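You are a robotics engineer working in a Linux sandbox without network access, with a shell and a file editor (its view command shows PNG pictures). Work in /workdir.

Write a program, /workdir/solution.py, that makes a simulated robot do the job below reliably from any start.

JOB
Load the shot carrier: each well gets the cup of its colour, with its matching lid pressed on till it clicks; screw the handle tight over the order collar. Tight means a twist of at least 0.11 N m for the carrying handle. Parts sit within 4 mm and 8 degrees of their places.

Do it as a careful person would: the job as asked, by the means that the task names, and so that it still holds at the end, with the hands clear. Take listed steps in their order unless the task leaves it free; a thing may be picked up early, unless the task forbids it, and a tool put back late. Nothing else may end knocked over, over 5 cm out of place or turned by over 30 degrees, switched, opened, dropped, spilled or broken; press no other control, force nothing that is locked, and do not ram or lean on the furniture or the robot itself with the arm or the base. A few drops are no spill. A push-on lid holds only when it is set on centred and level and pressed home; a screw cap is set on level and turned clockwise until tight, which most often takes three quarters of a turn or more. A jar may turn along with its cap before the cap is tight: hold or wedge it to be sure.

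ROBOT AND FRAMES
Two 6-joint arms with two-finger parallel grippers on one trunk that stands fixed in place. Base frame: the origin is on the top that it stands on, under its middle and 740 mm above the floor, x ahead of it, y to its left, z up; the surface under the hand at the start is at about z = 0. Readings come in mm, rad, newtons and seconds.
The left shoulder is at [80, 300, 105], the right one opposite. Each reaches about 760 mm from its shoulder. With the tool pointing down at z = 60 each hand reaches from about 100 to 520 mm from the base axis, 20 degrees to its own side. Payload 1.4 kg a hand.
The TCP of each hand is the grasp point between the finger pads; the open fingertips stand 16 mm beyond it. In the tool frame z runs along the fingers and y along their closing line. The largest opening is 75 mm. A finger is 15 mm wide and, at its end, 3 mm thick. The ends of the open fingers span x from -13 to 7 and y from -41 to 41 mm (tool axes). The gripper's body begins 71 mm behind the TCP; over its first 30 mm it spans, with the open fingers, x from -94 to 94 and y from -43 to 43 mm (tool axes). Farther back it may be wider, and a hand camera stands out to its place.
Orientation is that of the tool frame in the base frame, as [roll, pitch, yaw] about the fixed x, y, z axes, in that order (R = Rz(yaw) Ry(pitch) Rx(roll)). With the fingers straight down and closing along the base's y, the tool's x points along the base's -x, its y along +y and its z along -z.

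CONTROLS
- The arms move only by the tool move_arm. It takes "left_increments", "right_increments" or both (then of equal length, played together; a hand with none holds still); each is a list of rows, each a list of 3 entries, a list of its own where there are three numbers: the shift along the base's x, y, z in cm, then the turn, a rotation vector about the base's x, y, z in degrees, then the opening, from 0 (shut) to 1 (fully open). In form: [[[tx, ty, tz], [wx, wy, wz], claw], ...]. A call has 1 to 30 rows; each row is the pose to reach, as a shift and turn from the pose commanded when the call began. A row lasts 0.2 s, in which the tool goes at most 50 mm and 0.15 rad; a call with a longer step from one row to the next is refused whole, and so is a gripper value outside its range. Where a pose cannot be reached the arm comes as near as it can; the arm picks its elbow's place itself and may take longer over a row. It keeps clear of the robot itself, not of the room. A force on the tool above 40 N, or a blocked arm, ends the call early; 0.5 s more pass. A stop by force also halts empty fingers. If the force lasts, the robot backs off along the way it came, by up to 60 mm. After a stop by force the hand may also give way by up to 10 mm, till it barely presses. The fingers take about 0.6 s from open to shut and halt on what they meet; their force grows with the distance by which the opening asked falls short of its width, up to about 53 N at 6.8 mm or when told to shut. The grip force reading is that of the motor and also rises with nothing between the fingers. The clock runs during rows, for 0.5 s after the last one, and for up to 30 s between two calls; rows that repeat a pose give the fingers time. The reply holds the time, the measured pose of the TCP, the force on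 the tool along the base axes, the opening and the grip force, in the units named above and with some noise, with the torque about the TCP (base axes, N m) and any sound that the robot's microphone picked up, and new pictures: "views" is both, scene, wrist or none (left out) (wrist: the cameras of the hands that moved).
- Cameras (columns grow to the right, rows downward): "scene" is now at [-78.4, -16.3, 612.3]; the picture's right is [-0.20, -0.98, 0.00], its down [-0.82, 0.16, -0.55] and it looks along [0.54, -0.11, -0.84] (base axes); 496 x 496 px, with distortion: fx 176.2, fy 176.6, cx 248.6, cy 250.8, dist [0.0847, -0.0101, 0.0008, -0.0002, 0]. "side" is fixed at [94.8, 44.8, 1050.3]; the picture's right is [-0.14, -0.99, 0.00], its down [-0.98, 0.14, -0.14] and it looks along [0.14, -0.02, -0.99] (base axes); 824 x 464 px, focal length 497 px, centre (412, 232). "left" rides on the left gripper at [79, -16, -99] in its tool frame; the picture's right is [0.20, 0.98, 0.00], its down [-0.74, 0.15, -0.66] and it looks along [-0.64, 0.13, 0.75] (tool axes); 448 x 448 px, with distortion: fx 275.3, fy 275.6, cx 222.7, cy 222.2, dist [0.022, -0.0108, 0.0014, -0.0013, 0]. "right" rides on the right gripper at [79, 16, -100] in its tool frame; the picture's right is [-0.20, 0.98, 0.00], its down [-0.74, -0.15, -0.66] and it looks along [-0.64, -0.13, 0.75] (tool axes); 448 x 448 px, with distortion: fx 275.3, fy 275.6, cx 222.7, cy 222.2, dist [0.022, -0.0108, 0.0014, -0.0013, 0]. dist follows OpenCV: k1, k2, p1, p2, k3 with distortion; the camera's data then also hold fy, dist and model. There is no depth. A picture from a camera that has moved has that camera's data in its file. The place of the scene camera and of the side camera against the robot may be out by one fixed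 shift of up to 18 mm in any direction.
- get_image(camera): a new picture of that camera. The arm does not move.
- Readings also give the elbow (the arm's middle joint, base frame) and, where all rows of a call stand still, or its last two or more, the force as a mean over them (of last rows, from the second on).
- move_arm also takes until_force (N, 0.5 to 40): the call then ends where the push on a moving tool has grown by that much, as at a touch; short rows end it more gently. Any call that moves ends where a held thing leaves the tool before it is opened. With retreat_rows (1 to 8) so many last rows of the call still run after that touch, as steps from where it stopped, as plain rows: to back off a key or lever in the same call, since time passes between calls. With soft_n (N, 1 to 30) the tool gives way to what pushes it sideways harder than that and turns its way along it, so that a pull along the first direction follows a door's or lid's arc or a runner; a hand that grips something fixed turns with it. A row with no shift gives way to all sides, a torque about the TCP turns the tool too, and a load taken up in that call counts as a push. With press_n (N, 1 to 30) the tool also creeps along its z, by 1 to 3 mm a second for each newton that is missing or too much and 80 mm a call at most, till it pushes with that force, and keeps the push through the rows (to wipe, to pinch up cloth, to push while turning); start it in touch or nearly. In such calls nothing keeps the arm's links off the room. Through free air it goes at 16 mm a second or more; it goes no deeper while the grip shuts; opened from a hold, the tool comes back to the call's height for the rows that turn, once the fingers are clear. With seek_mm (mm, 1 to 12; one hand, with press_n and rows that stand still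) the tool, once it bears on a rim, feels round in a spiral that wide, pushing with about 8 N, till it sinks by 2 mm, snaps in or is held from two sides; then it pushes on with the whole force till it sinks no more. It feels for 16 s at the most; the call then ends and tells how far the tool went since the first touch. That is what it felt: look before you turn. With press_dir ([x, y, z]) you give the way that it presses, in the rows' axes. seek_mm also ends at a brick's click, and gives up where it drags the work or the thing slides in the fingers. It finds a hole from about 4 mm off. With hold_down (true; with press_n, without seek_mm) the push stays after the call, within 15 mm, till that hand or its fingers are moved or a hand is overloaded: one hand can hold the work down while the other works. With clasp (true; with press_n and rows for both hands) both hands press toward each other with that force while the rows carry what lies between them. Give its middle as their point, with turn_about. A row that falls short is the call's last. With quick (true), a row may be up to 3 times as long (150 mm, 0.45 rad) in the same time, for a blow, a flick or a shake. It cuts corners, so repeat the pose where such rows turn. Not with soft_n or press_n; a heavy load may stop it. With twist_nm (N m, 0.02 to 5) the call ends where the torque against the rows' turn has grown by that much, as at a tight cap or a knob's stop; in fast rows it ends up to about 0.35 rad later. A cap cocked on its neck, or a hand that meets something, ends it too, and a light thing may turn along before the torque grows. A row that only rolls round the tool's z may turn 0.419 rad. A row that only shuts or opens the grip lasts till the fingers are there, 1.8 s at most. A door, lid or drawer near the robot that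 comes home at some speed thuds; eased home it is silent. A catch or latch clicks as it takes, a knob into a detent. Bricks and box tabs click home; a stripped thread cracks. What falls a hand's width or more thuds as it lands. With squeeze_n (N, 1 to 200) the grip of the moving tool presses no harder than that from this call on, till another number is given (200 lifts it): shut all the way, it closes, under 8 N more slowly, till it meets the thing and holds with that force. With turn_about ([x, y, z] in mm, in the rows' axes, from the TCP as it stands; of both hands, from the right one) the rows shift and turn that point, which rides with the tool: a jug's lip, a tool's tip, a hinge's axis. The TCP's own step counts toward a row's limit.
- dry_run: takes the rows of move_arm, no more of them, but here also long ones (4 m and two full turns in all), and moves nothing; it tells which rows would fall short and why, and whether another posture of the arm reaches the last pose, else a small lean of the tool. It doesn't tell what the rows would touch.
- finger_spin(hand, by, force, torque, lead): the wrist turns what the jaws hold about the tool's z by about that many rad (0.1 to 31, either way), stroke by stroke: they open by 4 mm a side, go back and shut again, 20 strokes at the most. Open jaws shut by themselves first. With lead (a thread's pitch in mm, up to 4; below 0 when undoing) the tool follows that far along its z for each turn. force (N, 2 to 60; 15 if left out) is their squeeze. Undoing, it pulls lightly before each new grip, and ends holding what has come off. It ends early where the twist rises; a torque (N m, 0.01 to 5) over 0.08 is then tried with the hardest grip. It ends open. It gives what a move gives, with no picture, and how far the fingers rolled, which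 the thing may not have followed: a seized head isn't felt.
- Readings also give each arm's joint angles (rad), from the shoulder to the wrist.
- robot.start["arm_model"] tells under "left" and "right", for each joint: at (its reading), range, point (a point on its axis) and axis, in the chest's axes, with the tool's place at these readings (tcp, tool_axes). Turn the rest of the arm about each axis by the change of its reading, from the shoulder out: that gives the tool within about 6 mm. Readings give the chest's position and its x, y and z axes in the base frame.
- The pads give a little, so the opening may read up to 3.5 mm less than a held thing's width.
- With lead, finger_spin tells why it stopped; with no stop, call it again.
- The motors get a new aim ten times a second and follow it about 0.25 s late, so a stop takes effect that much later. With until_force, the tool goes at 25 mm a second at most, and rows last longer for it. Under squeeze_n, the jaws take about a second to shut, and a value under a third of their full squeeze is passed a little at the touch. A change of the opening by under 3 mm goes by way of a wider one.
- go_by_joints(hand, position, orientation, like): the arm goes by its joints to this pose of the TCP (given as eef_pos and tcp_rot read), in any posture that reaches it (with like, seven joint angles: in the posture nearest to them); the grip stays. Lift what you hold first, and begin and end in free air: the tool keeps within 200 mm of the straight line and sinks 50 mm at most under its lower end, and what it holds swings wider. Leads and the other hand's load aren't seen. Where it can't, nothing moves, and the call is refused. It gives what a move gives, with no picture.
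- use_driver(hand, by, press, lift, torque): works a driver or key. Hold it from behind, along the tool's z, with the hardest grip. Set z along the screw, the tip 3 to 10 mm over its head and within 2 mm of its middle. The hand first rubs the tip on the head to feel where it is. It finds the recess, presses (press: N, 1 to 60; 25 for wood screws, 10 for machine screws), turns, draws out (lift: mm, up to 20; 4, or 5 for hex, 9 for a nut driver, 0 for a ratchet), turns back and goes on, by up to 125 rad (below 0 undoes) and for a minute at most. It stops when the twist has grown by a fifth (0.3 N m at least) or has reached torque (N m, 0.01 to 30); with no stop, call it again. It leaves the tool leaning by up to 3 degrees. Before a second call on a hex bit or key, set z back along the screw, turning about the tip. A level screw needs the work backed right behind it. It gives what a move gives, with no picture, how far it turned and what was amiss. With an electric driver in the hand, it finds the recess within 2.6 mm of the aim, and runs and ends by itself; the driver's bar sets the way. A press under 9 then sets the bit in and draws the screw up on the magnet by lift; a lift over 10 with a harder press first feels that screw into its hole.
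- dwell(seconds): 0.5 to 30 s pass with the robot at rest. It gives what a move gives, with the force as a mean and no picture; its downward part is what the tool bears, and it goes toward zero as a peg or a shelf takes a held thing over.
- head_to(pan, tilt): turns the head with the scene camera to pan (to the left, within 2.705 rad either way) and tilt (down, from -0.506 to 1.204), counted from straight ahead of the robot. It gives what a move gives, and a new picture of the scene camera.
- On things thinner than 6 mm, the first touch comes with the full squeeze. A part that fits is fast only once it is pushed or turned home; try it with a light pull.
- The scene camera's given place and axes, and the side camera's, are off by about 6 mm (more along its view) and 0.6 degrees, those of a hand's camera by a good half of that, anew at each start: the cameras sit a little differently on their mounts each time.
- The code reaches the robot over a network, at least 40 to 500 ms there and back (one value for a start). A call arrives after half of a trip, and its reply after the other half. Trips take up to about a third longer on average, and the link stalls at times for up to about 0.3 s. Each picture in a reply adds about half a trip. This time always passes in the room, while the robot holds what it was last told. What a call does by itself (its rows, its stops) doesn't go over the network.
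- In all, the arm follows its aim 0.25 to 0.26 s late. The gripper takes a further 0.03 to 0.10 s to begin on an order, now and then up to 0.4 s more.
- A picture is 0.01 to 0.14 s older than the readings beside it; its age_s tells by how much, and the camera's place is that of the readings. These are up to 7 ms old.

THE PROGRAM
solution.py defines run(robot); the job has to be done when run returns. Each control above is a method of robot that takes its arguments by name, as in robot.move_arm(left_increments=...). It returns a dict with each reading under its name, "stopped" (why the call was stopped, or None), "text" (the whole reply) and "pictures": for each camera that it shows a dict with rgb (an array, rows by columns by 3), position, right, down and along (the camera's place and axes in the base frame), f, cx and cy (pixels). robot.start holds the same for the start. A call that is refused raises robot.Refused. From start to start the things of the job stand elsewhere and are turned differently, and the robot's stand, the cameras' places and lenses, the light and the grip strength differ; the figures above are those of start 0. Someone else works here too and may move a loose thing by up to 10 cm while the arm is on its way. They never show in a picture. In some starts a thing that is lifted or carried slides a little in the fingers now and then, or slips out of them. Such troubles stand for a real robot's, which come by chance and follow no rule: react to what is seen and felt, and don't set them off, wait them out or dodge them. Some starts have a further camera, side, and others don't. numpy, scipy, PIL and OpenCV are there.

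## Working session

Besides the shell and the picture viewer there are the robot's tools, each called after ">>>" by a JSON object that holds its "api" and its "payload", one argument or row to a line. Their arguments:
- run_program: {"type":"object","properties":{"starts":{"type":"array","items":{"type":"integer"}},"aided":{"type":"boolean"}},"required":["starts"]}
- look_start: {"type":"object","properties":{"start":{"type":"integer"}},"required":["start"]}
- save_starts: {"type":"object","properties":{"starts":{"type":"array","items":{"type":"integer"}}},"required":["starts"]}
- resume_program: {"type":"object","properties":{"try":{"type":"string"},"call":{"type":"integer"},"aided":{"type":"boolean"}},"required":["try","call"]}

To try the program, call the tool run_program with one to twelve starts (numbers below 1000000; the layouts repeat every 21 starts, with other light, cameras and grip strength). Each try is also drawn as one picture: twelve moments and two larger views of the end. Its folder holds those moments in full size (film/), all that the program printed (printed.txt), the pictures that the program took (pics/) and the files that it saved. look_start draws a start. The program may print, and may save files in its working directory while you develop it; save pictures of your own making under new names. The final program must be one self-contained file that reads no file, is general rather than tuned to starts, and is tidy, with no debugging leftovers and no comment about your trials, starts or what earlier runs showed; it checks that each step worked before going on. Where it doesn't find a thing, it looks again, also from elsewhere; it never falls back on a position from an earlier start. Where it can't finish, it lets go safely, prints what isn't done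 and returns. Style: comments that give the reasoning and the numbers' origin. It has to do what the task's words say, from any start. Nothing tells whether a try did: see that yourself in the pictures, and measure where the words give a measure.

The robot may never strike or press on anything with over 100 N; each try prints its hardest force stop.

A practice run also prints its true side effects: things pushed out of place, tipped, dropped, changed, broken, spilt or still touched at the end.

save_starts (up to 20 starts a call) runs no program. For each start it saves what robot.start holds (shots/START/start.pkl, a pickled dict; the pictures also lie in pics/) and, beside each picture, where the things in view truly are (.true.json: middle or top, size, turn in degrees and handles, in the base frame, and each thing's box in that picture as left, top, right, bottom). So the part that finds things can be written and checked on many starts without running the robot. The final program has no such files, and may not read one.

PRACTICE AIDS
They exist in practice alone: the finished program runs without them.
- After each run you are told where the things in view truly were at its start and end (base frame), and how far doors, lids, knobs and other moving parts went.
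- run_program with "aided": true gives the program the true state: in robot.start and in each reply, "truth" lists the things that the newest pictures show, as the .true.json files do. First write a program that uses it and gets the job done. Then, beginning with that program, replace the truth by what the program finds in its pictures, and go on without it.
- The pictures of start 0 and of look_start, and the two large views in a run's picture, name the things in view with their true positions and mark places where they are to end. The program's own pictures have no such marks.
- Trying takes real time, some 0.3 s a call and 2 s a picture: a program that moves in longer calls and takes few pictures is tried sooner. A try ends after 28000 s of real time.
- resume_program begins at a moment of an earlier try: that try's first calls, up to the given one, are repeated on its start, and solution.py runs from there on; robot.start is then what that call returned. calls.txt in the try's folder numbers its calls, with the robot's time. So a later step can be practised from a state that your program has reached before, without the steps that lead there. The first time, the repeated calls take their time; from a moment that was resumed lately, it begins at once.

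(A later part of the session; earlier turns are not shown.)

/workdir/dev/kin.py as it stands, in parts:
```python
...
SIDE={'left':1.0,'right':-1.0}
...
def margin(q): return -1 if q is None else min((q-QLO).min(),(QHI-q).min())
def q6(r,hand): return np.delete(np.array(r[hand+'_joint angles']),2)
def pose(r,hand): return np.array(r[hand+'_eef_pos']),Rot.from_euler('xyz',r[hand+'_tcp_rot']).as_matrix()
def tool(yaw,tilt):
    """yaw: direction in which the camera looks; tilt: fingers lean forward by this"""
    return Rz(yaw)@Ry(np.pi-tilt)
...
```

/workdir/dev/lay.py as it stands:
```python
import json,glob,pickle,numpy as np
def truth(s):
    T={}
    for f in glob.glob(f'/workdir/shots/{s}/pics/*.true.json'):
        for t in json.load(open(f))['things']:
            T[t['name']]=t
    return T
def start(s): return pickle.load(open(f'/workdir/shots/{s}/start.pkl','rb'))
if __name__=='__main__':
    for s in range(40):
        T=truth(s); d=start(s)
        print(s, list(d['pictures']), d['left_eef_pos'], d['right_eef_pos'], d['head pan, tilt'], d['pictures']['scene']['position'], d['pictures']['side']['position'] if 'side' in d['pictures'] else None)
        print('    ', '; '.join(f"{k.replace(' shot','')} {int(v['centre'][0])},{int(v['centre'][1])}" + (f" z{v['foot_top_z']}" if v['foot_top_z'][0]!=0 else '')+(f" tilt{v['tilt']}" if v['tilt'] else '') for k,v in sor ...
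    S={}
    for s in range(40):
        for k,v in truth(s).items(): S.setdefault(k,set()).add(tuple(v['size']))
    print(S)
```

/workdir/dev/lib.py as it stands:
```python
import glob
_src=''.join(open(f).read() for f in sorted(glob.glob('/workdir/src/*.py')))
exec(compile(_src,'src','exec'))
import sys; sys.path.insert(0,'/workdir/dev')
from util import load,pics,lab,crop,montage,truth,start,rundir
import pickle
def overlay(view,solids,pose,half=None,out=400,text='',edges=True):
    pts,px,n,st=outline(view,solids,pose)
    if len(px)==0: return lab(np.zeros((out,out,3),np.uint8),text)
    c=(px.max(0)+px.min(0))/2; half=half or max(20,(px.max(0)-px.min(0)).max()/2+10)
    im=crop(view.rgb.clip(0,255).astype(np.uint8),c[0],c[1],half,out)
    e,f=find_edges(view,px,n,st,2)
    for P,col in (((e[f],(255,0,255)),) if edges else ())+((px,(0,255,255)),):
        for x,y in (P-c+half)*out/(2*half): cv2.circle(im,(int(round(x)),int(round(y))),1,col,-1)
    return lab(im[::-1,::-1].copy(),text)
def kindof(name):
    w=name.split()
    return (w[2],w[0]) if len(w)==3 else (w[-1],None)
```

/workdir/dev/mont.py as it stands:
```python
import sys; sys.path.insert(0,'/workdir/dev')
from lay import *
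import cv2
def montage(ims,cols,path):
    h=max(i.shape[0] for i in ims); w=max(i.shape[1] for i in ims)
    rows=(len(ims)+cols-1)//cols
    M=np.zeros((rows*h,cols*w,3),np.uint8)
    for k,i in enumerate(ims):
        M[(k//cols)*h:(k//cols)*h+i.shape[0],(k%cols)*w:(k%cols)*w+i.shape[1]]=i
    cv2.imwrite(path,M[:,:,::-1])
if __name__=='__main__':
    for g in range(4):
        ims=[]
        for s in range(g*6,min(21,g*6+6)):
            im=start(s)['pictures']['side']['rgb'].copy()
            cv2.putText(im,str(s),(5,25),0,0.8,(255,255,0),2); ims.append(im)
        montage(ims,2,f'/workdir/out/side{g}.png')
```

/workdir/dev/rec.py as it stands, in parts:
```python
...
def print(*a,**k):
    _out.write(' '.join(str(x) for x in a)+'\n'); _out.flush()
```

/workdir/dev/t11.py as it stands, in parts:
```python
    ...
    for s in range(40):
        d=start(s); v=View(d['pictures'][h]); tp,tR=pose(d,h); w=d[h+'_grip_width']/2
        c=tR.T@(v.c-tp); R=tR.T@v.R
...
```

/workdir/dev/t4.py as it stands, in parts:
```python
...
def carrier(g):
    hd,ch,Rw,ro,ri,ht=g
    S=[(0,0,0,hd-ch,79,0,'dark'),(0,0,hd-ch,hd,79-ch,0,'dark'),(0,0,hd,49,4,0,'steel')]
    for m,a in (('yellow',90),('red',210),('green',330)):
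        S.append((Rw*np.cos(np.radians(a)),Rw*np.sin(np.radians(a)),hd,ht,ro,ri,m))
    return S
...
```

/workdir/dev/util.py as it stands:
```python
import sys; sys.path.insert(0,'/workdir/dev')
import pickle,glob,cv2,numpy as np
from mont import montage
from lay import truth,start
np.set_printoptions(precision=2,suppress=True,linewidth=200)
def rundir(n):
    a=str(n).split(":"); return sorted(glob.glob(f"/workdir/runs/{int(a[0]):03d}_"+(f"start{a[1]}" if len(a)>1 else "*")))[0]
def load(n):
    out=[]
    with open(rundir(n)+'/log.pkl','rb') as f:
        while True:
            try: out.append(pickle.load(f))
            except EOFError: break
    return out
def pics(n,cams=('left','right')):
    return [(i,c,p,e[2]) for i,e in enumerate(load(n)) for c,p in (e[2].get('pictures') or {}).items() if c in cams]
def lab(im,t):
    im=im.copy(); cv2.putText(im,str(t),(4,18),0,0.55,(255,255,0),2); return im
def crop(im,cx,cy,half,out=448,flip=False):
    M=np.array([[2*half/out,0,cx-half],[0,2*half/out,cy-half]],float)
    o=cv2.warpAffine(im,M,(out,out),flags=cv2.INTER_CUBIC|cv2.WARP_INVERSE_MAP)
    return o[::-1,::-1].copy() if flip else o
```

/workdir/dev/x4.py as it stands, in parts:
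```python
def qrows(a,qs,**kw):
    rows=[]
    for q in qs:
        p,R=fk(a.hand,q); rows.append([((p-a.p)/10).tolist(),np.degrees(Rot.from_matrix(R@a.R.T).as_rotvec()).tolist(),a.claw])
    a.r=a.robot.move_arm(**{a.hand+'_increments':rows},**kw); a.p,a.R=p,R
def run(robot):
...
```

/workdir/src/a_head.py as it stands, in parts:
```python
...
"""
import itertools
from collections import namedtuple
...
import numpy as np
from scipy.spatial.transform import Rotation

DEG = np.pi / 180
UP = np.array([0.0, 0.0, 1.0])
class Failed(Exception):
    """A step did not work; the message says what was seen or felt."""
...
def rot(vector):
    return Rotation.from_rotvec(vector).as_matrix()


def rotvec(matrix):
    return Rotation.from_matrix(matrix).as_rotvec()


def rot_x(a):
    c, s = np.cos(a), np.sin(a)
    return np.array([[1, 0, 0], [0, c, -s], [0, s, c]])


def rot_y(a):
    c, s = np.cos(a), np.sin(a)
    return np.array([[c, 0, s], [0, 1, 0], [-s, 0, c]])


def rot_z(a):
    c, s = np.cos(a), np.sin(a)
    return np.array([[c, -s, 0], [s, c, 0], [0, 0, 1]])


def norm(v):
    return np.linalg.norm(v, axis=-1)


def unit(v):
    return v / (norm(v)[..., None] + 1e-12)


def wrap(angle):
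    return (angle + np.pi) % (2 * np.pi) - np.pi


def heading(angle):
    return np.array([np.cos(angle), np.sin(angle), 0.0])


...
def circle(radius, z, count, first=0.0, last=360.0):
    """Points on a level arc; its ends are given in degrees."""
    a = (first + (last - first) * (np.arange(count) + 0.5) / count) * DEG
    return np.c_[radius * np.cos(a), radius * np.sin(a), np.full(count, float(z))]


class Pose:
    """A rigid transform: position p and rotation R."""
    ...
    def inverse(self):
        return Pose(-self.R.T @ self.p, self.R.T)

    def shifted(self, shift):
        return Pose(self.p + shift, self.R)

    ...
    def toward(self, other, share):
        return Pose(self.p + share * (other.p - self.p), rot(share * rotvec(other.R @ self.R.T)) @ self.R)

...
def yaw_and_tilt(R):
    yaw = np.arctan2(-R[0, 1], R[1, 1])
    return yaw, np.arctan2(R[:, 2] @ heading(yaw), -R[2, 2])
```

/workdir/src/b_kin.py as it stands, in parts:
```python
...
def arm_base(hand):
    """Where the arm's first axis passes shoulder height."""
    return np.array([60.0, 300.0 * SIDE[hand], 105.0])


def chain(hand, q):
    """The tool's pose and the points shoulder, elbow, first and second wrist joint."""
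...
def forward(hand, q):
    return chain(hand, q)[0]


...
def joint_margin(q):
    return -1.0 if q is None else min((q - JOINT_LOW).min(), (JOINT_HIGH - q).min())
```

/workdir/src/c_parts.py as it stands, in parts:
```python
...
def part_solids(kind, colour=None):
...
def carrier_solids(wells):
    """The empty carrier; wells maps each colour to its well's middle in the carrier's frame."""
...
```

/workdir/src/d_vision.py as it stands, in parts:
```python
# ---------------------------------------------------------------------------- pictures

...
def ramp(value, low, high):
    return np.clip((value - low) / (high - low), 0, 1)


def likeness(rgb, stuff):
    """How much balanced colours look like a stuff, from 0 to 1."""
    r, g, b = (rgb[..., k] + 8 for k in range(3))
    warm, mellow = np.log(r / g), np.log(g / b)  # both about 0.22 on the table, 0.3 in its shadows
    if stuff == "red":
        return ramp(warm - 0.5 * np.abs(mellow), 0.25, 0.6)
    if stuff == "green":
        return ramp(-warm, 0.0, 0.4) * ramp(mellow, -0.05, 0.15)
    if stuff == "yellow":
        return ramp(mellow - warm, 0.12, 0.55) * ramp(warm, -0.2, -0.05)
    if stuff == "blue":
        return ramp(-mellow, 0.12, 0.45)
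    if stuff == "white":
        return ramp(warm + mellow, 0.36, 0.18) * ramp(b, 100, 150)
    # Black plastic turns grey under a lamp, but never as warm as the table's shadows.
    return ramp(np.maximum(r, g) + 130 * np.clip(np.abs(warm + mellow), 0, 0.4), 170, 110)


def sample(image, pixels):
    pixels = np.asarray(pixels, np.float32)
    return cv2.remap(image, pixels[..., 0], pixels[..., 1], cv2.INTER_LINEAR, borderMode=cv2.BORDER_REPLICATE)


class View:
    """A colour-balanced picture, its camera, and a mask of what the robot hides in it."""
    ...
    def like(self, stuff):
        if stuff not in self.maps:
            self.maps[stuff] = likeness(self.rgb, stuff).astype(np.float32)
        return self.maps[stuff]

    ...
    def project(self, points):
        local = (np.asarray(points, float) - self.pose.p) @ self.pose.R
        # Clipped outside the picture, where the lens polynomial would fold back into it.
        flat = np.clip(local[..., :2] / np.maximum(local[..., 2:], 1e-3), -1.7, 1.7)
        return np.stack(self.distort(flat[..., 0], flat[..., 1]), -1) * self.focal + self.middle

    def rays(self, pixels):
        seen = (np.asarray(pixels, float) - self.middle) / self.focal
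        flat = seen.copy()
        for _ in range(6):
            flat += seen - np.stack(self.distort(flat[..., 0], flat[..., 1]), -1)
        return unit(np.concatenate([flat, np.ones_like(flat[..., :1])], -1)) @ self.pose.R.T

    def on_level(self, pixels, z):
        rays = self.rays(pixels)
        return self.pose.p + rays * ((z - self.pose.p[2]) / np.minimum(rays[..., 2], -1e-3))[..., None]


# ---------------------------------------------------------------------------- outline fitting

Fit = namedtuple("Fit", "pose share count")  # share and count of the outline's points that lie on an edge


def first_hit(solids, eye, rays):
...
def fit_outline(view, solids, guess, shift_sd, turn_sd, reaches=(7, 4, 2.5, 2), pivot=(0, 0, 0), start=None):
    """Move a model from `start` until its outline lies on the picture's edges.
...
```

```bash
cd /workdir && cat > src/e_arm.py <<'E'
# ---------------------------------------------------------------------------- an arm

WIDE = 75.0  # the largest opening
# Corners of a finger as (x, distance from its pad, z), read off the hand pictures; one convex piece each.
FINGER_PIECES = (np.array([[8, 0, 15], [8, 3.5, 15], [-6, 0, 16], [8, 0, -62], [9, 17, -48], [-80, 0, -62]]),
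                 np.array([[9, 0, -45], [9, 17, -45], [14, 0, -62], [14, 34, -62], [14, 40, -75], [-90, 0, -66]]))
FINGER_APEX = np.array([6.0, 1.6, 14.0])
# A shake of about twice the joints' dead band (4 to 7 mrad), mixed so that little of it reaches the tool.
SHAKE = 0.014 * np.array([0.5, 0.6, -1, 1.5, 1, 1])
# How far an arm may be from its readings: six joint offsets, the lean and the shift of its base, its
# reach, and the turn of the camera on its mount.
ERROR_SD = np.r_[[3 * DEG] * 6, [1 * DEG] * 2, 10, 10, 5, 5, [0.35 * DEG] * 3]


class Arm:
    """Moves one arm in the working frame, correcting for what it has learned of its own errors."""

    def __init__(self, robot, hand):
        self.robot, self.hand = robot, hand
        self.error = np.zeros(len(ERROR_SD))
        self.take(robot.start)
        self.command = self.reading
        self.opening = WIDE
        self.mount = self.reading.inverse() * View(robot.start["pictures"][hand]).pose
        self.held = None  # the thing between the fingers
        self.grip = None  # its pose in the tool frame

    def take(self, reply):
        self.reply = reply
        self.reading = Pose(reply[self.hand + "_eef_pos"],
                            Rotation.from_euler("xyz", reply[self.hand + "_tcp_rot"]).as_matrix())
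        self.width = reply[self.hand + "_grip_width"]
        self.joints = inverse(self.hand, self.reading)  # finer than the joint readings
        if self.joints is None:
            self.joints = np.delete(reply[self.hand + "_joint angles"], 2)

    # What the readings mean

    def pose_at(self, joints, error=None):
        """Where the tool truly is when the joints read so."""
        error = self.error if error is None else error
        pose = forward(self.hand, joints + error[:6])
        foot = arm_base(self.hand) * [1, 1, 0]
        reach = error[11] * heading(-SIDE[self.hand] * joints[0])
        return Pose(foot + error[8:11], rot_y(error[7]) @ rot_x(error[6])) * pose.shifted(reach - foot)

    def joints_for(self, pose):
        """The joint readings that put the tool at a pose; None beyond the arm's length."""
        foot = arm_base(self.hand) * [1, 1, 0]
        base = Pose(foot + self.error[8:11], rot_y(self.error[7]) @ rot_x(self.error[6]))
        local = base.inverse() * pose
        reach = self.error[11] * unit(local(-WRIST_TO_TCP) * [1, 1, 0])
        joints = inverse(self.hand, local.shifted(foot - reach))
        return None if joints is None else joints - self.error[:6]

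    @property
    def pose(self):
        return self.pose_at(self.joints)

    # Moving

    def send(self, path, **options):
        """One move_arm call through a list of joint readings."""
        goals = [forward(self.hand, joints) for joints in path]
        rows = [[((g.p - self.command.p) / 10).tolist(), (rotvec(g.R @ self.command.R.T) / DEG).tolist(),
                 float(self.opening / WIDE)] for g in goals]
        self.take(self.robot.move_arm(**{self.hand + "_increments": rows}, **options))
        self.command = self.reading if self.reply["stopped"] else goals[-1]
        return self.reply

    def reach(self, pose):
        joints = self.joints_for(pose)
        if joint_margin(joints) < 0:
            raise Failed(f"the {self.hand} arm does not reach {pose.p.round()}")
        return joints

    def aim(self):
        """The pose that the motors are now heading for."""
        joints = inverse(self.hand, self.command)
        return self.pose if joints is None else self.pose_at(joints)

    def glide(self, goal, step=12.0, shake=0.0, calm=0, **options):
        """Go straight to goal, `step` mm a row, shaking on the way and then less and less for `calm` rows."""
        start = self.aim()
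        count = int(max(norm(goal.p - start.p) / step, norm(rotvec(goal.R @ start.R.T)) / 0.06)) + 1
        count = min(count, 30 - calm)
        path = [self.reach(start.toward(goal, (k + 1) / count)) for k in range(count)]
        sizes = [shake] * count + list(np.linspace(shake or 1, 0, calm))
        path += path[-1:] * calm
        return self.send([q + SHAKE * size * (-1) ** k for k, (q, size) in enumerate(zip(path, sizes))], **options)

    def settle(self, goal, step=12.0):
        """Come to rest at goal, in free air, to about 0.3 mm."""
        if self.glide(goal, step, calm=10)["stopped"]:
            raise Failed(f"the {self.hand} hand met something: {self.reply['stopped']}")
        self.command = self.reading  # free of friction, the arm stands where it is commanded

    def set_opening(self, opening, **options):
        self.opening = min(opening, WIDE)
        row = [[0, 0, 0], [0, 0, 0], float(self.opening / WIDE)]
        self.take(self.robot.move_arm(**{self.hand + "_increments": [row] * 3}, **options))

    # Seeing

    def look(self):
        """A picture by the hand's camera, placed in the working frame, with the gripper masked."""
        self.take(self.robot.get_image(camera=self.hand))
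        view = View(self.reply["pictures"][self.hand])
        view.joints = self.joints
        view.pose = self.mount
        for piece in FINGER_PIECES:
            for side in (-1, 1):
                view.hide((piece + [0, self.width / 2, 0]) * [1, side, 1])
        view.hide([[x, y, z] for x in (-90, 0) for y in (-110, 0, 110) for z in (-64, -90)])
        view.pose = self.pose * self.mount
        return view

    def locate_camera(self, views):
        """Find the camera's place on the gripper from where the open fingertips show in its pictures."""
        # The dark fingers stay while the background changes, so a high percentile shows them alone.
        red = np.percentile([view.rgb[..., 0] for view in views], 70, axis=0).astype(np.float32)
        view = copy.copy(views[0])
        view.pose = self.mount
        tips = np.array([(FINGER_APEX + [0, WIDE / 2, 0]) * [1, side, 1] for side in (-1, 1)])
        seen = []
        for left, top in view.project(tips).astype(int) - 22:
            patch = cv2.resize(red[top:top + 56, left:left + 44], None, fx=4, fy=4, interpolation=cv2.INTER_CUBIC)
            dark = patch < (np.percentile(patch[-40:], 10) + np.median(patch[:120])) / 2
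            labels = cv2.connectedComponents(dark.astype(np.uint8))[1]
            rows, columns = np.nonzero(labels == np.bincount(np.r_[0, labels[-1][dark[-1]]]).argmax())
            apex = rows < rows.min() + 10
            seen.append([left + (columns[apex].mean() - 1.5) / 4, top + (rows[apex].mean() - 1.5) / 4])
        across = [np.eye(3) - np.outer(ray, ray) for ray in view.rays(seen)]
        place = np.linalg.solve(sum(across), across[0] @ tips[0] + across[1] @ tips[1])
        if norm(place - self.mount.p) < 10:  # the mounts vary by about 2 mm along each axis
            self.mount = Pose(place, self.mount.R)

    def calibrate(self, sightings):
        """Fit the arm's errors to (joint readings, a landmark's pose, its pose as seen from the camera)."""
        def misses(x):
            error = x * ERROR_SD
            mount = Pose(R=rot(error[12:] - self.error[12:])) * self.mount
            rows = []
            for joints, landmark, seen in sightings:
                placed = self.pose_at(joints, error) * mount * seen
                rows.append(np.r_[(placed.p - landmark.p) / 0.6, rotvec(placed.R @ landmark.R.T) / (0.25 * DEG)])
            return np.array(rows)

        x = self.error / ERROR_SD
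        for tolerance in (np.inf, 6, 3, 3):
            now = misses(x)
            weights = np.repeat(1 / (1 + (norm(now) / tolerance) ** 2 / 6), 6)
            slopes = np.array([(misses(x + 1e-3 * e) - now).ravel() / 1e-3 for e in np.eye(len(x))])
            x = x - np.linalg.solve(slopes * weights @ slopes.T + np.eye(len(x)), slopes * weights @ now.ravel() + x)
        left_over = norm(misses(x))
        self.mount = Pose(R=rot((x * ERROR_SD - self.error)[12:])) * self.mount
        self.error = x * ERROR_SD
        return left_over


E
python3 - <<'E'
import re
p='/workdir/src/d_vision.py'; s=open(p).read()
s=s.replace('''        return self.pose.p + rays * ((z - self.pose.p[2]) / np.minimum(rays[..., 2], -1e-3))[..., None]
''','''        return self.pose.p + rays * ((z - self.pose.p[2]) / np.minimum(rays[..., 2], -1e-3))[..., None]

    def hide(self, points):
        """Mask the convex body with these corners, and three pixels round it."""
        hull = cv2.convexHull(self.project(points).round().astype(np.int32))
        cv2.fillConvexPoly(self.hidden, hull, 1.0)
        cv2.polylines(self.hidden, [hull], True, 1.0, 6)
''')
open(p,'w').write(s)
p='/workdir/src/a_head.py'; s=open(p).read()
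s=s.replace("import itertools","import copy\nimport itertools"); open(p,'w').write(s)
E
cat >> dev/lib.py <<'E'
class Fake:
    def __init__(s,start): s.start=start
    def get_image(s,camera): return s.r
def fakeview(arm,reply):
    arm.robot.r=reply; return arm.look()
def showmask(v):
    im=v.rgb.clip(0,255).astype(np.uint8); cs,_=cv2.findContours((v.hidden>0.5).astype(np.uint8),cv2.RETR_LIST,cv2.CHAIN_APPROX_NONE); cv2.drawContours(im,cs,-1,(0,255,255),1); return im[::-1,::-1].copy()
E
cd dev && cat > t14.py <<'E'
from lib import *
ims=[]
for s in (3,6):
    L=load(f'5:{s}')
    for h in SIDE:
        a=Arm(Fake(L[0][2]),h); m0=a.mount.p.copy()
        V=[fakeview(a,e[2]) for e in L if isinstance(e[3],tuple) and h in e[2]['pictures']]
        a.locate_camera(V[:8]); print(s,h,a.mount.p-m0); a.locate_camera(V[8:16]); print(s,h,a.mount.p-m0)
        F=[e[2] for e in L if e[3]=='finger' and h in e[2]['pictures']]
        if s==3: ims+=[showmask(fakeview(a,r)) for r in (F[0],F[len(F)//2],F[-1])]
montage(ims,3,'../out/m.png')
E
python3 t14.py
```

```text
3 left [1.01 2.64 3.11]
3 left [0.83 2.6  3.15]
3 right [ 0.1  -0.83 -1.21]
3 right [-0.03 -0.84 -1.29]
6 left [-2.19 -0.55 -1.67]
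6 left [-2.24 -0.54 -1.76]
6 right [ 1.05  0.7  -1.22]
6 right [ 0.97  0.67 -1.4 ]
```

View /workdir/out/m.png

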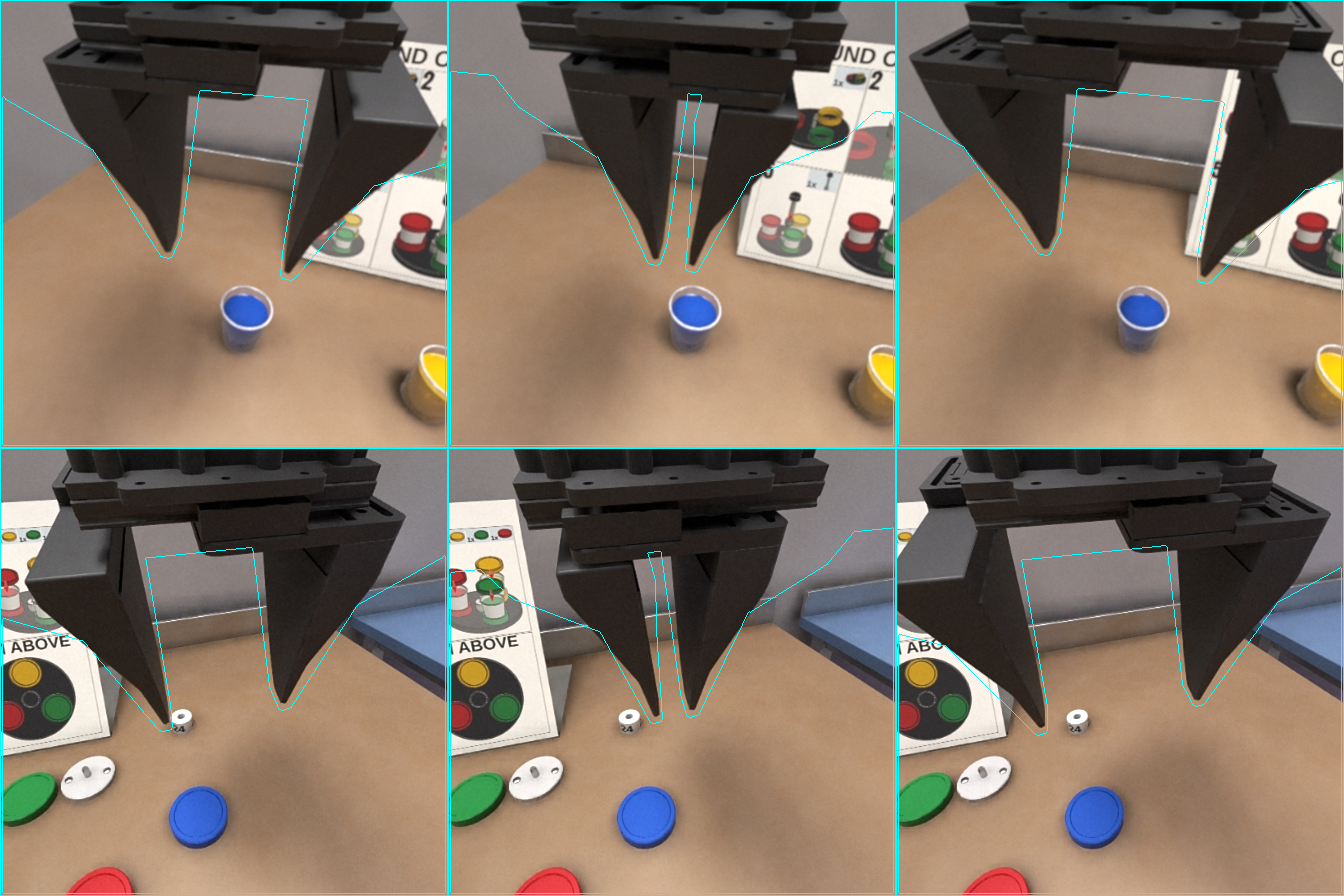

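```bash
cd /workdir && python3 - <<'E'
p='/workdir/src/e_arm.py'; s=open(p).read()
a=s.index("# Corners of a finger"); b=s.index("FINGER_APEX =")
s=s[:a]+'''# Corners of a finger as (x, distance from its pad, z) in the tool frame, read off the hand pictures.
FINGER = np.array([[8, 0, 15], [8, 3.5, 15], [-6, 0, 16], [10, 0, -74], [10, 24, -66], [-85, 0, -66]])
'''+s[b:]
s=s.replace('''        for piece in FINGER_PIECES:
            for side in (-1, 1):
                view.hide((piece + [0, self.width / 2, 0]) * [1, side, 1])
''','''        for side in (-1, 1):
            view.hide((FINGER + [0, self.width / 2, 0]) * [1, side, 1])
''')
open(p,'w').write(s)
E
cat > src/f_room.py <<'E'
# ---------------------------------------------------------------------------- keeping clear

# Radius and height of the upright cylinder that holds each kind of thing.
BULK = {"cup": (25.0, CUP_HEIGHT), "lid": (28.0, LID_HEIGHT), "collar": (13.5, COLLAR_HEIGHT),
        "handle": (16.0, HANDLE_HEIGHT), "stand": (27.0, 20.0)}
LEAFLET_HALF, LEAFLET_LENGTH, LEAFLET_SLOPE, LEAFLET_TO_WALL = 210.0, 297.0, 63 * DEG, 200.0
# The head's mast with its clamp, and the arms' foot plates: x, y, radius, top.
FIXTURES = [(0, 0, 25, 700), (0, 0, 58, 45)] + [(60, side * y, 45, 12) for side in (-1, 1) for y in (230, 300, 370)]


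class Thing:
    def __init__(self, kind, colour, place):
        self.kind, self.colour, self.place = kind, colour, np.array(place, float)
        self.name = f"{colour} {kind}" if colour else kind
        self.solids = part_solids(kind, colour)
        self.radius, self.height = BULK[kind]
        self.seat = None  # its foot in the carrier's frame, once it is loaded


@functools.lru_cache(None)
def hand_balls(hand, opening):
    """Balls (x, y, z, radius) in the tool frame that cover fingers, gripper body and camera."""
    balls = [(x, y, -88, 22) for x in (-75, -45, -15) for y in (-42, 0, 42)]
    balls += [(-44, 0, -125, 42), (35, -10 * SIDE[hand], -115, 22), (81, -16 * SIDE[hand], -104, 25)]
    for z, back, thickness in ((13, -8, 4), (5, -14, 5), (-5, -21, 7), (-17, -30, 10), (-30, -40, 14),
                               (-45, -51, 18), (-60, -70, 26)):
        r = thickness / 2
        balls += [(x, side * (opening / 2 + r), z, r) for side in (-1, 1) for x in np.linspace(back + r, 8 - r, 4)]
    return np.array(balls)


def arm_balls(arm, joints, opening, load=None):
    """The same for the whole arm in the working frame; load is a thing and its pose in the tool frame."""
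    pose = arm.pose_at(joints)
    ideal, (shoulder, elbow, wrist, hub) = chain(arm.hand, joints + arm.error[:6])
    links = np.vstack([np.linspace(shoulder, elbow, 5), np.linspace(elbow, wrist, 5), hub]) + pose.p - ideal.p
    balls = hand_balls(arm.hand, round(opening))
    balls = [np.c_[pose(balls[:, :3]), balls[:, 3]], np.c_[links, [60, 45, 45, 45, 55, 55, 50, 45, 45, 45, 42]]]
    if load:
        thing, grip = load
        rims = np.vstack([circle(r, z, 8) for r in (0.4 * thing.radius, thing.radius) for z in (0, thing.height / 2)])
        balls.append(np.c_[(pose * grip)(rims), np.zeros(len(rims))])
    return np.vstack(balls)


class Room:
    """What stands on the table, and the ways of an arm between it."""

    def __init__(self, arms):
        self.arms = arms
        self.things = {}
        self.carrier = None  # its pose
        self.wells = {}
        self.leaflet = None  # pose of the middle of its lower edge, x toward the wall
        self.random = np.random.default_rng(0)

    def obstacles(self, arm, spare=(), tall=False):
        """A function that gives the least distance of some balls from everything but the things in spare.

        With tall, the whole table counts as being as high as the handle, wherever that may have been put.
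        """
        posts = FIXTURES + [(*t.place[:2], t.radius, t.place[2] + t.height) for t in self.things.values()
                            if t not in spare and not any(t is a.held for a in self.arms.values())]
        if self.carrier and "carrier" not in spare:
            posts += [(*self.carrier([s.x, s.y, 0])[:2], s.radius, s.top) for s in carrier_solids(self.wells)]
        posts = np.array(posts, float)
        other = next(a for a in self.arms.values() if a is not arm)
        others = arm_balls(other, other.joints, other.width)

        def gap(balls):
            centres, radii = balls[:, :3], balls[:, 3]
            beside = norm(centres[:, None, :2] - posts[:, :2]) - posts[:, 2]
            above = centres[:, 2:] - posts[:, 3]
            gaps = np.where((beside > 0) & (above > 0), np.hypot(beside, above), np.maximum(beside, above)).min(1)
            gaps = np.minimum(gaps, (cdist(centres, others[:, :3]) - others[:, 3]).min(1))
            # Fingers and their load are meant to come close to the table; the rest of the arm is not.
            gaps = np.minimum(gaps, centres[:, 2] + (-HANDLE_HEIGHT if tall else 100 * (radii < 20)))
            if self.leaflet:
                x, y, z = self.leaflet.inverse()(centres).T
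                sheet = np.max([z * np.cos(LEAFLET_SLOPE) - x * np.sin(LEAFLET_SLOPE), np.abs(y) - LEAFLET_HALF,
                                z - LEAFLET_LENGTH * np.sin(LEAFLET_SLOPE)], axis=0)
                gaps = np.minimum(gaps, np.minimum(sheet, LEAFLET_TO_WALL - x) - 10)
            return (gaps - radii).min()

        return gap

    def route(self, arm, goal):
        """Joint readings along a free way to goal; a held thing stays upright on it."""
        start = arm.aim()
        load = (arm.held, arm.grip) if arm.held else None
        base = arm_base(arm.hand) * [1, 1, 0]

        # Ways are straight in (bearing, radius, height, yaw from the bearing, share of the change of tilt).
        def polar(pose, share):
            bearing = np.arctan2(pose.p[1] - base[1], pose.p[0] - base[0])
            return np.array([bearing, norm((pose.p - base)[:2]), pose.p[2], wrap(yaw_and_tilt(pose.R)[0] - bearing), share])

        tilts = [Pose(R=rot_z(-yaw_and_tilt(pose.R)[0]) @ pose.R) for pose in (start, goal)]
        change = rotvec(tilts[1].R @ tilts[0].R.T)
        first, last = polar(start, 0), polar(goal, 1)
        scale = np.array([max(first[1], last[1], 300), 1, 1, 300, 300 * norm(change)])

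        def joints_at(point):
            bearing, radius, height, yaw, share = point
            return arm.joints_for(Pose(base + radius * heading(bearing) + height * UP,
                                       rot_z(bearing + yaw) @ rot(share * change) @ tilts[0].R))

        def spread(corners, step, ease=False):
            lengths = np.r_[0, np.cumsum(norm(np.diff(corners, axis=0) * scale))]
            shares = np.linspace(0, 1, int(lengths[-1] / step) + 4)
            if ease:
                shares = (1 - np.cos(np.pi * shares)) / 2
            return np.array([np.interp(shares * lengths[-1], lengths, c) for c in np.transpose(corners)]).T

        def detours(count):
            for height in (0, 100, 125, 150, 175, 200, 230):
                for farthest in (900, 480, 420, 360, 300):
                    yield [np.array([p[0], min(p[1], farthest), max(height, p[2]), p[3], p[4]]) for p in (first, last)]
            for _ in range(count):
                vias = np.array([first, last]) + self.random.normal(size=(2, 5)) * [0.15, 70, 0, 0.4, 0]
                vias[:, 2] = self.random.uniform(vias[:, 2], 260)
                vias[:, 4] = np.sort(self.random.uniform(size=2))
                yield [first + [0, 0, self.random.uniform(50), 0, 0], *vias, last + [0, 0, self.random.uniform(50), 0, 0]]

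        def is_free(corners, gap, margin, at_ends):
            points = spread(corners, 18)[1:-1]
            for point in points[self.random.permutation(len(points))]:
                joints = joints_at(point)
                # The ends may lie close to things, so the gap need only grow on the way from them.
                from_ends = norm((np.array([first, last]) - point)[:, :2] * scale[:2])
                needed = min(margin, *(at_ends - 2 + 0.6 * from_ends))
                if joint_margin(joints) < 0.01 or gap(arm_balls(arm, joints, arm.width, load)) < needed:
                    return False
            return True

        for tall, margin, count in ((True, 20, 0), (False, 35, 60), (False, 20, 200), (False, 8, 400)):
            gaps = [self.obstacles(arm, tall=t) for t in {tall, False}]
            ends = [np.array([gap(arm_balls(arm, q, arm.width, load)) for q in (arm.joints, arm.reach(goal))])
                    for gap in gaps]
            for vias in detours(count):
                corners = [first, *vias, last]
                if all(is_free(corners, gap, margin, at_ends) for gap, at_ends in zip(gaps, ends)):
                    path = [joints_at(point) for point in spread(corners, 16 if load else 20, ease=True)[1:]]
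                    if all(joints is not None for joints in path):
                        return path
        raise Failed(f"no free way for the {arm.hand} arm to {goal.p.round()}")

    def travel(self, arm, goal):
        path = self.route(arm, goal)
        for k in range(0, len(path), 30):
            if arm.send(path[k:k + 30])["stopped"]:
                raise Failed(f"the {arm.hand} arm was stopped: {arm.reply['stopped']}")


E
sed -i 's/^import itertools/import functools\nimport itertools/; s/^from scipy.spatial.transform import Rotation/from scipy.spatial.distance import cdist\nfrom scipy.spatial.transform import Rotation/' src/a_head.py
cd dev && python3 -c "
from util import *
montage([lab(start(s)['pictures']['scene']['rgb'],s) for s in (1,8,11,4,13,18)],3,'../out/m.png')"
```

```text
(no output)
```

View /workdir/out/m.png

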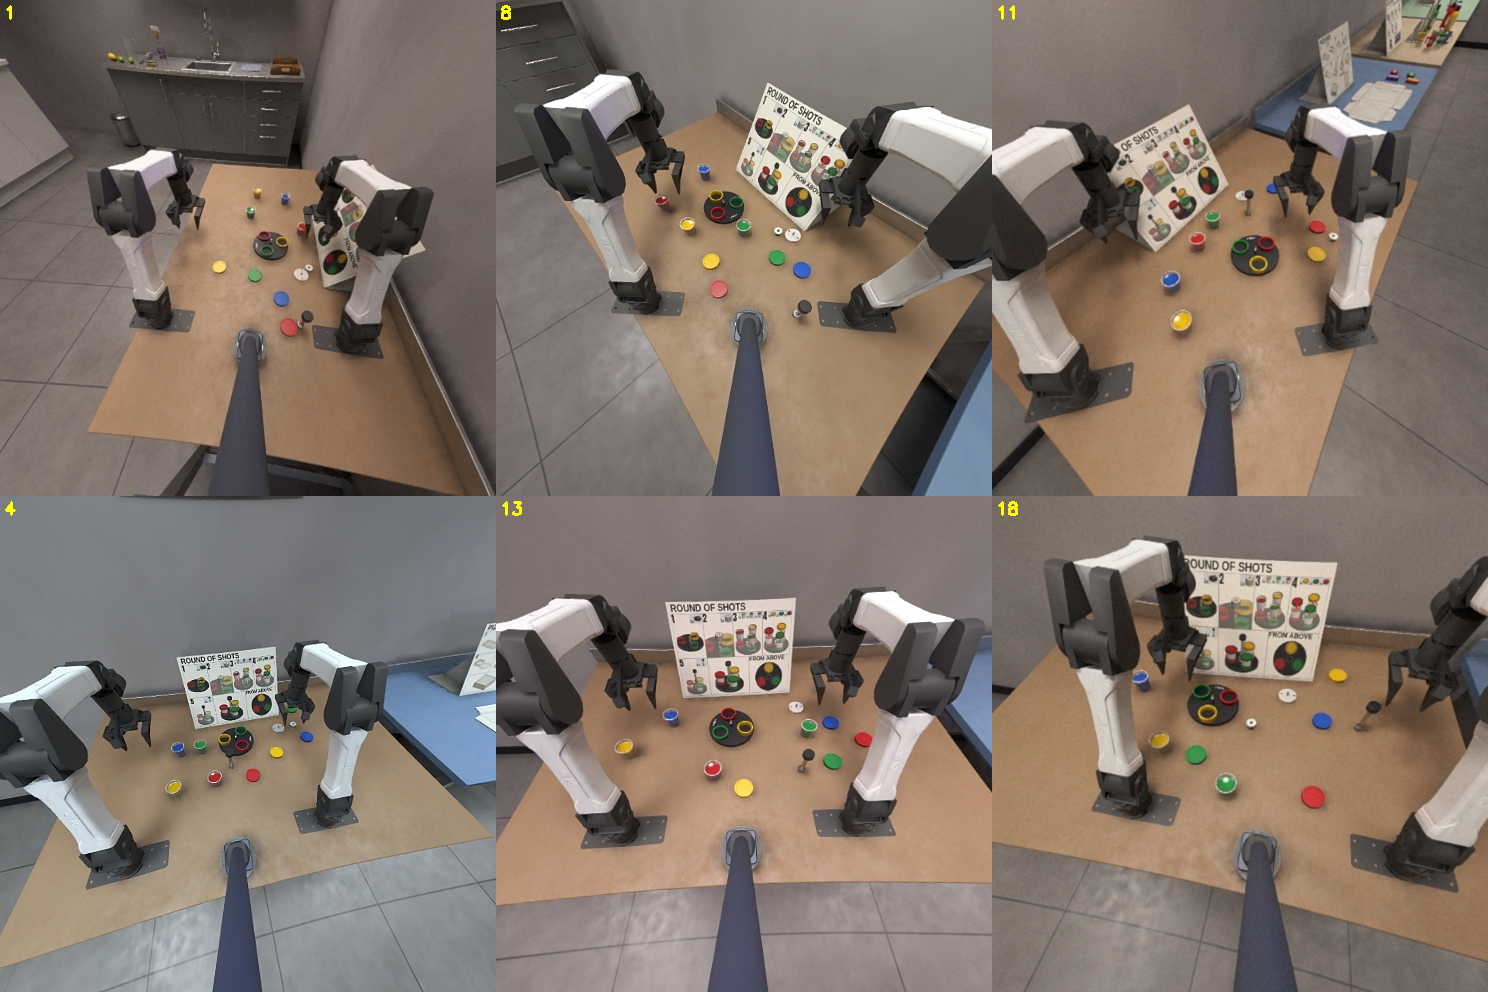

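```bash
cd /workdir && python3 - <<'E'
p='/workdir/src/d_vision.py'; s=open(p).read()
s=s.replace('''    # Black plastic turns''','''    if stuff == "table":
        return ramp(np.hypot(warm - 0.24, mellow - 0.26), 0.22, 0.12) * ramp(g, 45, 70)
    if stuff == "paper":
        return ramp(b, 110, 170) * ramp(warm, 0.19, 0.12)
    # Black plastic turns''')
open(p,'w').write(s)
E
cat > src/g_find.py <<'E'
# ---------------------------------------------------------------------------- finding things

def grid(*axes):
    return np.stack(np.meshgrid(*axes, indexing="ij"), -1).reshape(-1, len(axes)).astype(float)


def disc(radius, z):
    return np.vstack([circle(0.35 * radius, z, 4), circle(0.7 * radius, z, 8), circle(radius, z, 14)])


def agreement(views, probes, places):
    """How well a thing at each place (x, y, yaw) explains the pictures.

    A probe is (points of the thing, a stuff, a weight): the weight counts as far as they show that stuff.
    """
    scores = []
    for some in np.array_split(places, len(places) // 4000 + 1):
        score = np.zeros(len(some))
        for points, stuff, weight in probes:
            flat = (some[:, :1] + 1j * some[:, 1:2]) + np.exp(1j * some[:, 2:]) * (points[:, 0] + 1j * points[:, 1])
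            spots = np.stack([flat.real, flat.imag, np.broadcast_to(points[:, 2], flat.shape)], -1)
            shown, seen = 0, 0
            for view in views:
                pixels = view.project(spots)
                visible = 1 - sample(view.hidden, pixels)
                shown = shown + (sample(view.like(stuff), pixels) * visible).mean(1)
                seen = seen + visible.mean(1)
            score += weight * shown / np.maximum(seen, 0.4)
        scores.append(score)
    return np.concatenate(scores)


def best_place(views, probes, places, steps):
    """The best of these places, refined from the steps between them down to an eighth; and its score."""
    for _ in range(4):
        leaders = places[np.argsort(-agreement(views, probes, places))[:6]]
        steps = np.array(steps) / 2
        places = (leaders[:, None] + grid(*[[-s, 0, s] if s else [0] for s in steps])).reshape(-1, 3)
    scores = agreement(views, probes, places)
    return places[scores.argmax()], scores.max()


def find_leaflet(views):
    """The leaning sheet: paper along its edges, bare table before it, no paper beside or above it."""
    def sheet(ups, sides):
        up, side = grid(ups, sides).T
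        return np.c_[up * np.cos(LEAFLET_SLOPE), side, up * np.sin(LEAFLET_SLOPE)]

    across, upward = np.linspace(-195, 195, 14), np.linspace(15, 270, 7)
    places = grid(np.arange(150, 800, 20), np.arange(-500, 501, 20), np.arange(-110, 111, 5) * DEG)
    for band, steps in ((18, (20, 20, 5 * DEG)), (6, (16, 16, 3 * DEG))):
        inside, outside = LEAFLET_HALF - band, LEAFLET_HALF + band
        probes = [(sheet([band], across), "paper", 1), (sheet([band], across), "table", -0.5),
                  (grid([-1.5 * band], across, [0]), "table", 1), (sheet([100, 200], across), "table", -1),
                  (sheet(upward, [-inside, inside]), "paper", 1), (sheet(upward, [-outside, outside]), "paper", -1)]
        place, score = best_place(views, probes, places, steps)
        places = place[None]
    return Pose([*place[:2], 0], rot_z(place[2])), score


def well_probes(middle, colour):
    return [(circle(24, WELL_TOP - 1, 12) + middle * [1, 1, 0], colour, 1 / 3),
            (circle(6, WELL_TOP - 7, 4) + middle * [1, 1, 0], colour, -1 / 3)]


def find_carrier(view, wells=None, near=None):
    """The black disc with three coloured rings: its pose, its wells and a score of about 1."""
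    middle, span = ([400, 0, 0], 450) if near is None else (near * [1, 1, 0], 130)
    places = middle + grid(np.arange(-span, span, 8), np.arange(-span, span, 8), [0])
    plate = [(disc(72, DECK), "table", -1), (disc(72, DECK), "black", 1), (circle(98, DECK / 2, 16), "black", -1)]
    plate += [(disc(66, WELL_TOP), colour, 1) for colour in COLOURS]
    places = places[np.argsort(-agreement([view], plate, places))[:40]]
    places = (places[:, None] + grid([-2, 2], [-2, 2], np.arange(0, 360, 6) * DEG)).reshape(-1, 3)
    if wells is None:
        middles = [WELL_CIRCLE * heading(angle * DEG) + DECK * UP for angle in (0, 120, 240)]
        rings = [{colour: agreement([view], well_probes(m, colour), places) for colour in COLOURS} for m in middles]
        order = max(itertools.permutations(COLOURS, 3), key=lambda o: sum(r[c] for r, c in zip(rings, o)).max())
        wells = dict(zip(order, middles))
    probes = [probe for colour, m in wells.items() for probe in well_probes(m, colour)]
    place, score = best_place([view], probes, places, (4, 4, 6 * DEG))
    return Pose([*place[:2], 0], rot_z(place[2])), wells, score


def hide_arm(view, arm):
    for *centre, radius in arm_balls(arm, arm.joints, arm.width):
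        if (centre - view.pose.p) @ view.pose.R[:, 2] > 2 * radius:
            view.hide(centre + circle(0.85 * radius + 4, 0, 10) @ view.pose.R.T)


E
cd dev && cat > t15.py <<'E'
from lib import *
import time
ims=[]
for s in range(40):
    d=start(s); T=truth(s); arms={h:Arm(Fake(d),h) for h in SIDE}
    v=View(d['pictures']['scene'])
    for a in arms.values(): hide_arm(v,a)
    t=time.time(); L,sc=find_leaflet([v]); t1=time.time(); C,w,sc2=find_carrier(v); t2=time.time()
    l=T['leaflet']; ly=np.radians(l['yaw']+90); lp=np.r_[l['centre'][:2],0]-96.5*heading(ly)
    f=fit_outline(v,carrier_solids(w),C,(5,5,.01),(1e-5,1e-5,.1),(2.5,2))
    print(s,'leaf %.2f'%sc,(rot_z(-ly)@(L.p-lp))[:2].round(),'%.1f'%np.degrees(wrap(rotvec(L.R)[2]-ly)),'car %.2f'%sc2,(C.p[:2]-T['shot carrier']['centre'][:2]).round(),(f.pose.p-C.p)[:2].round(1),'%.2f'%f.share,list(w),'%.1f'%np.degrees(wrap(np.arctan2(*(f.pose.R@w['yellow'])[1::-1])-np.radians(T['shot carrier']['yaw']+90))),'%.1f %.1f'%(t1-t,t2-t1))
    im=showmask(v)[::-1,::-1].copy(); cv2.polylines(im,[v.project(L([[0,-210,0],[0,210,0],[135,210,265],[135,-210,265]])).round().astype(np.int32)],True,(255,0,255),1); cv2.polylines(im,[v.project(L([[200,y,0] for y in range(-600,600,50)])).round().astype(np.int32)],False,(255,0,255),1); ims.append(lab(im,s))
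montage([ims[s] for s in (1,8,11,4,13,22)],3,'../out/m.png')
E
python3 t15.py
```

```text
0 leaf 2.34 [16. -2.] -0.3 car 0.86 [10. -3.] [ 4.6 -0. ] 0.80 ['yellow', 'red', 'green'] 0.4 0.4 0.2
1 leaf 2.09 [-15.  10.] 0.1 car 0.68 [-1. 16.] [ 1.5 -0.9] 0.60 ['yellow', 'red', 'green'] -4.0 0.4 0.2
2 leaf 2.80 [6. 3.] -0.4 car 0.95 [-4.  4.] [ 6.4 -1.3] 0.88 ['red', 'green', 'yellow'] 0.4 0.4 0.2
3 leaf 2.55 [16.  3.] -0.9 car 0.96 [5. 4.] [ 7.3 -0.7] 0.83 ['green', 'yellow', 'red'] -1.1 0.4 0.2
4 leaf 2.86 [ 6. -2.] 0.7 car 0.77 [-4. -2.] [ 5.8 -1.9] 0.87 ['red', 'green', 'yellow'] 1.2 0.4 0.2
5 leaf 2.54 [33. -2.] -0.9 car 0.97 [24. -4.] [ 5.4 -0.3] 0.79 ['green', 'yellow', 'red'] -1.0 0.3 0.2
6 leaf 2.54 [13.  6.] -1.7 car 0.93 [0. 2.] [7.3 1.8] 0.91 ['yellow', 'red', 'green'] 0.2 0.3 0.2
7 leaf 2.53 [17.  8.] -1.2 car 0.99 [5. 8.] [6.1 2.8] 0.81 ['green', 'yellow', 'red'] -0.1 0.4 0.2
8 leaf 2.65 [13.  0.] -0.1 car 0.88 [ 1. -3.] [7.1 0.2] 0.76 ['yellow', 'red', 'green'] 0.4 0.4 0.2
9 leaf 2.81 [8. 2.] -0.1 car 0.87 [-2.  0.] [6.8 0.8] 0.80 ['green', 'yellow', 'red'] -3.2 0.4 0.2
10 leaf 2.58 [17.  6.] 1.1 car 0.81 [10.  3.] [4.7 0.7] 0.79 ['yellow', 'red', 'green'] 1.4 0.4 0.2
11 leaf 2.81 [11. -1.] -0.5 car 0.97 [-1.  4.] [ 6.2 -0.4] 0.87 ['yellow', 'red', 'green'] -0.6 0.4 0.2
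12 leaf 2.53 [ 8. 10.] -0.3 car 0.95 [2. 7.] [ 4.4 -0.8] 0.80 ['green', 'yellow', 'red'] -0.9 0.4 0.2
13 leaf 2.54 [14.  5.] 0.4 car 0.96 [6. 4.] [5.5 2.2] 0.79 ['red', 'green', 'yellow'] -0.6 0.4 0.2
14 leaf 2.43 [25.  7.] -0.9 car 0.89 [18.  7.] [ 4.8 -1.3] 0.87 ['green', 'yellow', 'red'] -0.1 0.4 0.2
15 leaf 2.60 [3. 7.] -0.2 car 0.88 [-6.  7.] [ 5.8 -1.6] 0.94 ['yellow', 'red', 'green'] -0.1 0.4 0.2
16 leaf 2.86 [1. 3.] 0.1 car 0.79 [-4.  7.] [ 5.5 -1.1] 0.86 ['green', 'yellow', 'red'] -0.5 0.4 0.2
17 leaf 2.81 [2. 4.] -0.3 car 0.98 [-10.   3.] [ 6.8 -2.2] 0.75 ['red', 'green', 'yellow'] 0.8 0.4 0.2
18 leaf 2.54 [38. -6.] 0.8 car 0.96 [24. 13.] [3.4 1.9] 0.70 ['yellow', 'red', 'green'] 0.4 0.4 0.2
19 leaf 2.72 [1. 1.] 0.3 car 0.98 [-10.   3.] [ 6.8 -0.3] 0.84 ['yellow', 'red', 'green'] -0.3 0.3 0.2
20 leaf 2.39 [ 16. -13.] 1.1 car 0.98 [  5. -12.] [6.9 1.4] 0.80 ['red', 'green', 'yellow'] -1.2 0.3 0.2
21 leaf 2.30 [ 29. -18.] -0.1 car 0.87 [18. -9.] [ 5.1 -0.9] 0.74 ['green', 'yellow', 'red'] -0.3 0.3 0.2
22 leaf 2.15 [16. -4.] 0.2 car 0.95 [-7. -4.] [ 3.6 -1.6] 0.59 ['green', 'yellow', 'red'] 2.8 0.3 0.2
23 leaf 2.50 [ 18. -10.] 1.5 car 0.86 [ 8. -4.] [ 5.7 -2.3] 0.79 ['yellow', 'red', 'green'] 1.1 0.4 0.2
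24 leaf 2.54 [12. -7.] 0.8 car 0.96 [ 1. -8.] [5.7 1.9] 0.79 ['yellow', 'red', 'green'] -0.2 0.4 0.2
25 leaf 2.78 [-1. 14.] 0.1 car 0.93 [-4. 11.] [ 6.2 -0.3] 0.92 ['yellow', 'red', 'green'] 0.4 0.4 0.2
26 leaf 2.26 [26. 20.] 0.0 car 0.96 [16. 10.] [ 5.1 -0.2] 0.74 ['red', 'green', 'yellow'] 0.5 0.4 0.2
27 leaf 2.78 [-12. -18.] -0.4 car 0.93 [-20. -15.] [ 7.6 -1.6] 0.93 ['yellow', 'red', 'green'] -0.1 0.4 0.2
28 leaf 2.65 [6. 2.] -0.8 car 0.93 [-2.  5.] [6.5 1.8] 0.89 ['red', 'green', 'yellow'] -0.1 0.4 0.2
29 leaf 2.74 [15. 10.] -0.3 car 0.85 [ 6. -4.] [5.8 1.2] 0.83 ['red', 'green', 'yellow'] 1.3 0.4 0.2
30 leaf 2.67 [ 16. -10.] 1.2 car 0.87 [ 6. -8.] [8.  0.7] 0.78 ['red', 'green', 'yellow'] 0.0 0.4 0.2
31 leaf 2.49 [22. -5.] 0.3 car 0.92 [14. -4.] [ 6.1 -1.6] 0.73 ['red', 'green', 'yellow'] 0.7 0.4 0.2
32 leaf 2.75 [11. -3.] -2.0 car 0.95 [-7.  5.] [ 7.1 -2.3] 0.82 ['yellow', 'red', 'green'] -1.1 0.4 0.2
33 leaf 2.49 [ 4. -7.] 0.6 car 0.93 [-6. -9.] [ 7.4 -0.9] 0.80 ['red', 'green', 'yellow'] -0.4 0.4 0.2
34 leaf 2.77 [22.  4.] -0.4 car 0.84 [14.  8.] [ 5.7 -0.3] 0.84 ['green', 'yellow', 'red'] -1.3 0.4 0.2
35 leaf 2.78 [ 3. -4.] -0.1 car 0.80 [-4. -3.] [ 6.6 -0.2] 0.90 ['red', 'green', 'yellow'] 0.6 0.4 0.2
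36 leaf 2.59 [ 4. -8.] -0.3 car 0.88 [-1. -6.] [5.9 0.6] 0.92 ['red', 'green', 'yellow'] 0.0 0.4 0.2
37 leaf 2.69 [ 9. -1.] -0.4 car 0.81 [4. 2.] [ 4.7 -1.3] 0.83 ['red', 'green', 'yellow'] -0.8 0.4 0.2
38 leaf 2.69 [16. 12.] -0.5 car 0.95 [ 6. 12.] [ 8.1 -1.7] 0.85 ['red', 'green', 'yellow'] -1.0 0.4 0.2
39 leaf 2.84 [ 4. 11.] 0.3 car 0.96 [-4.  7.] [4.2 3.1] 0.89 ['green', 'yellow', 'red'] 0.9 0.4 0.2
```

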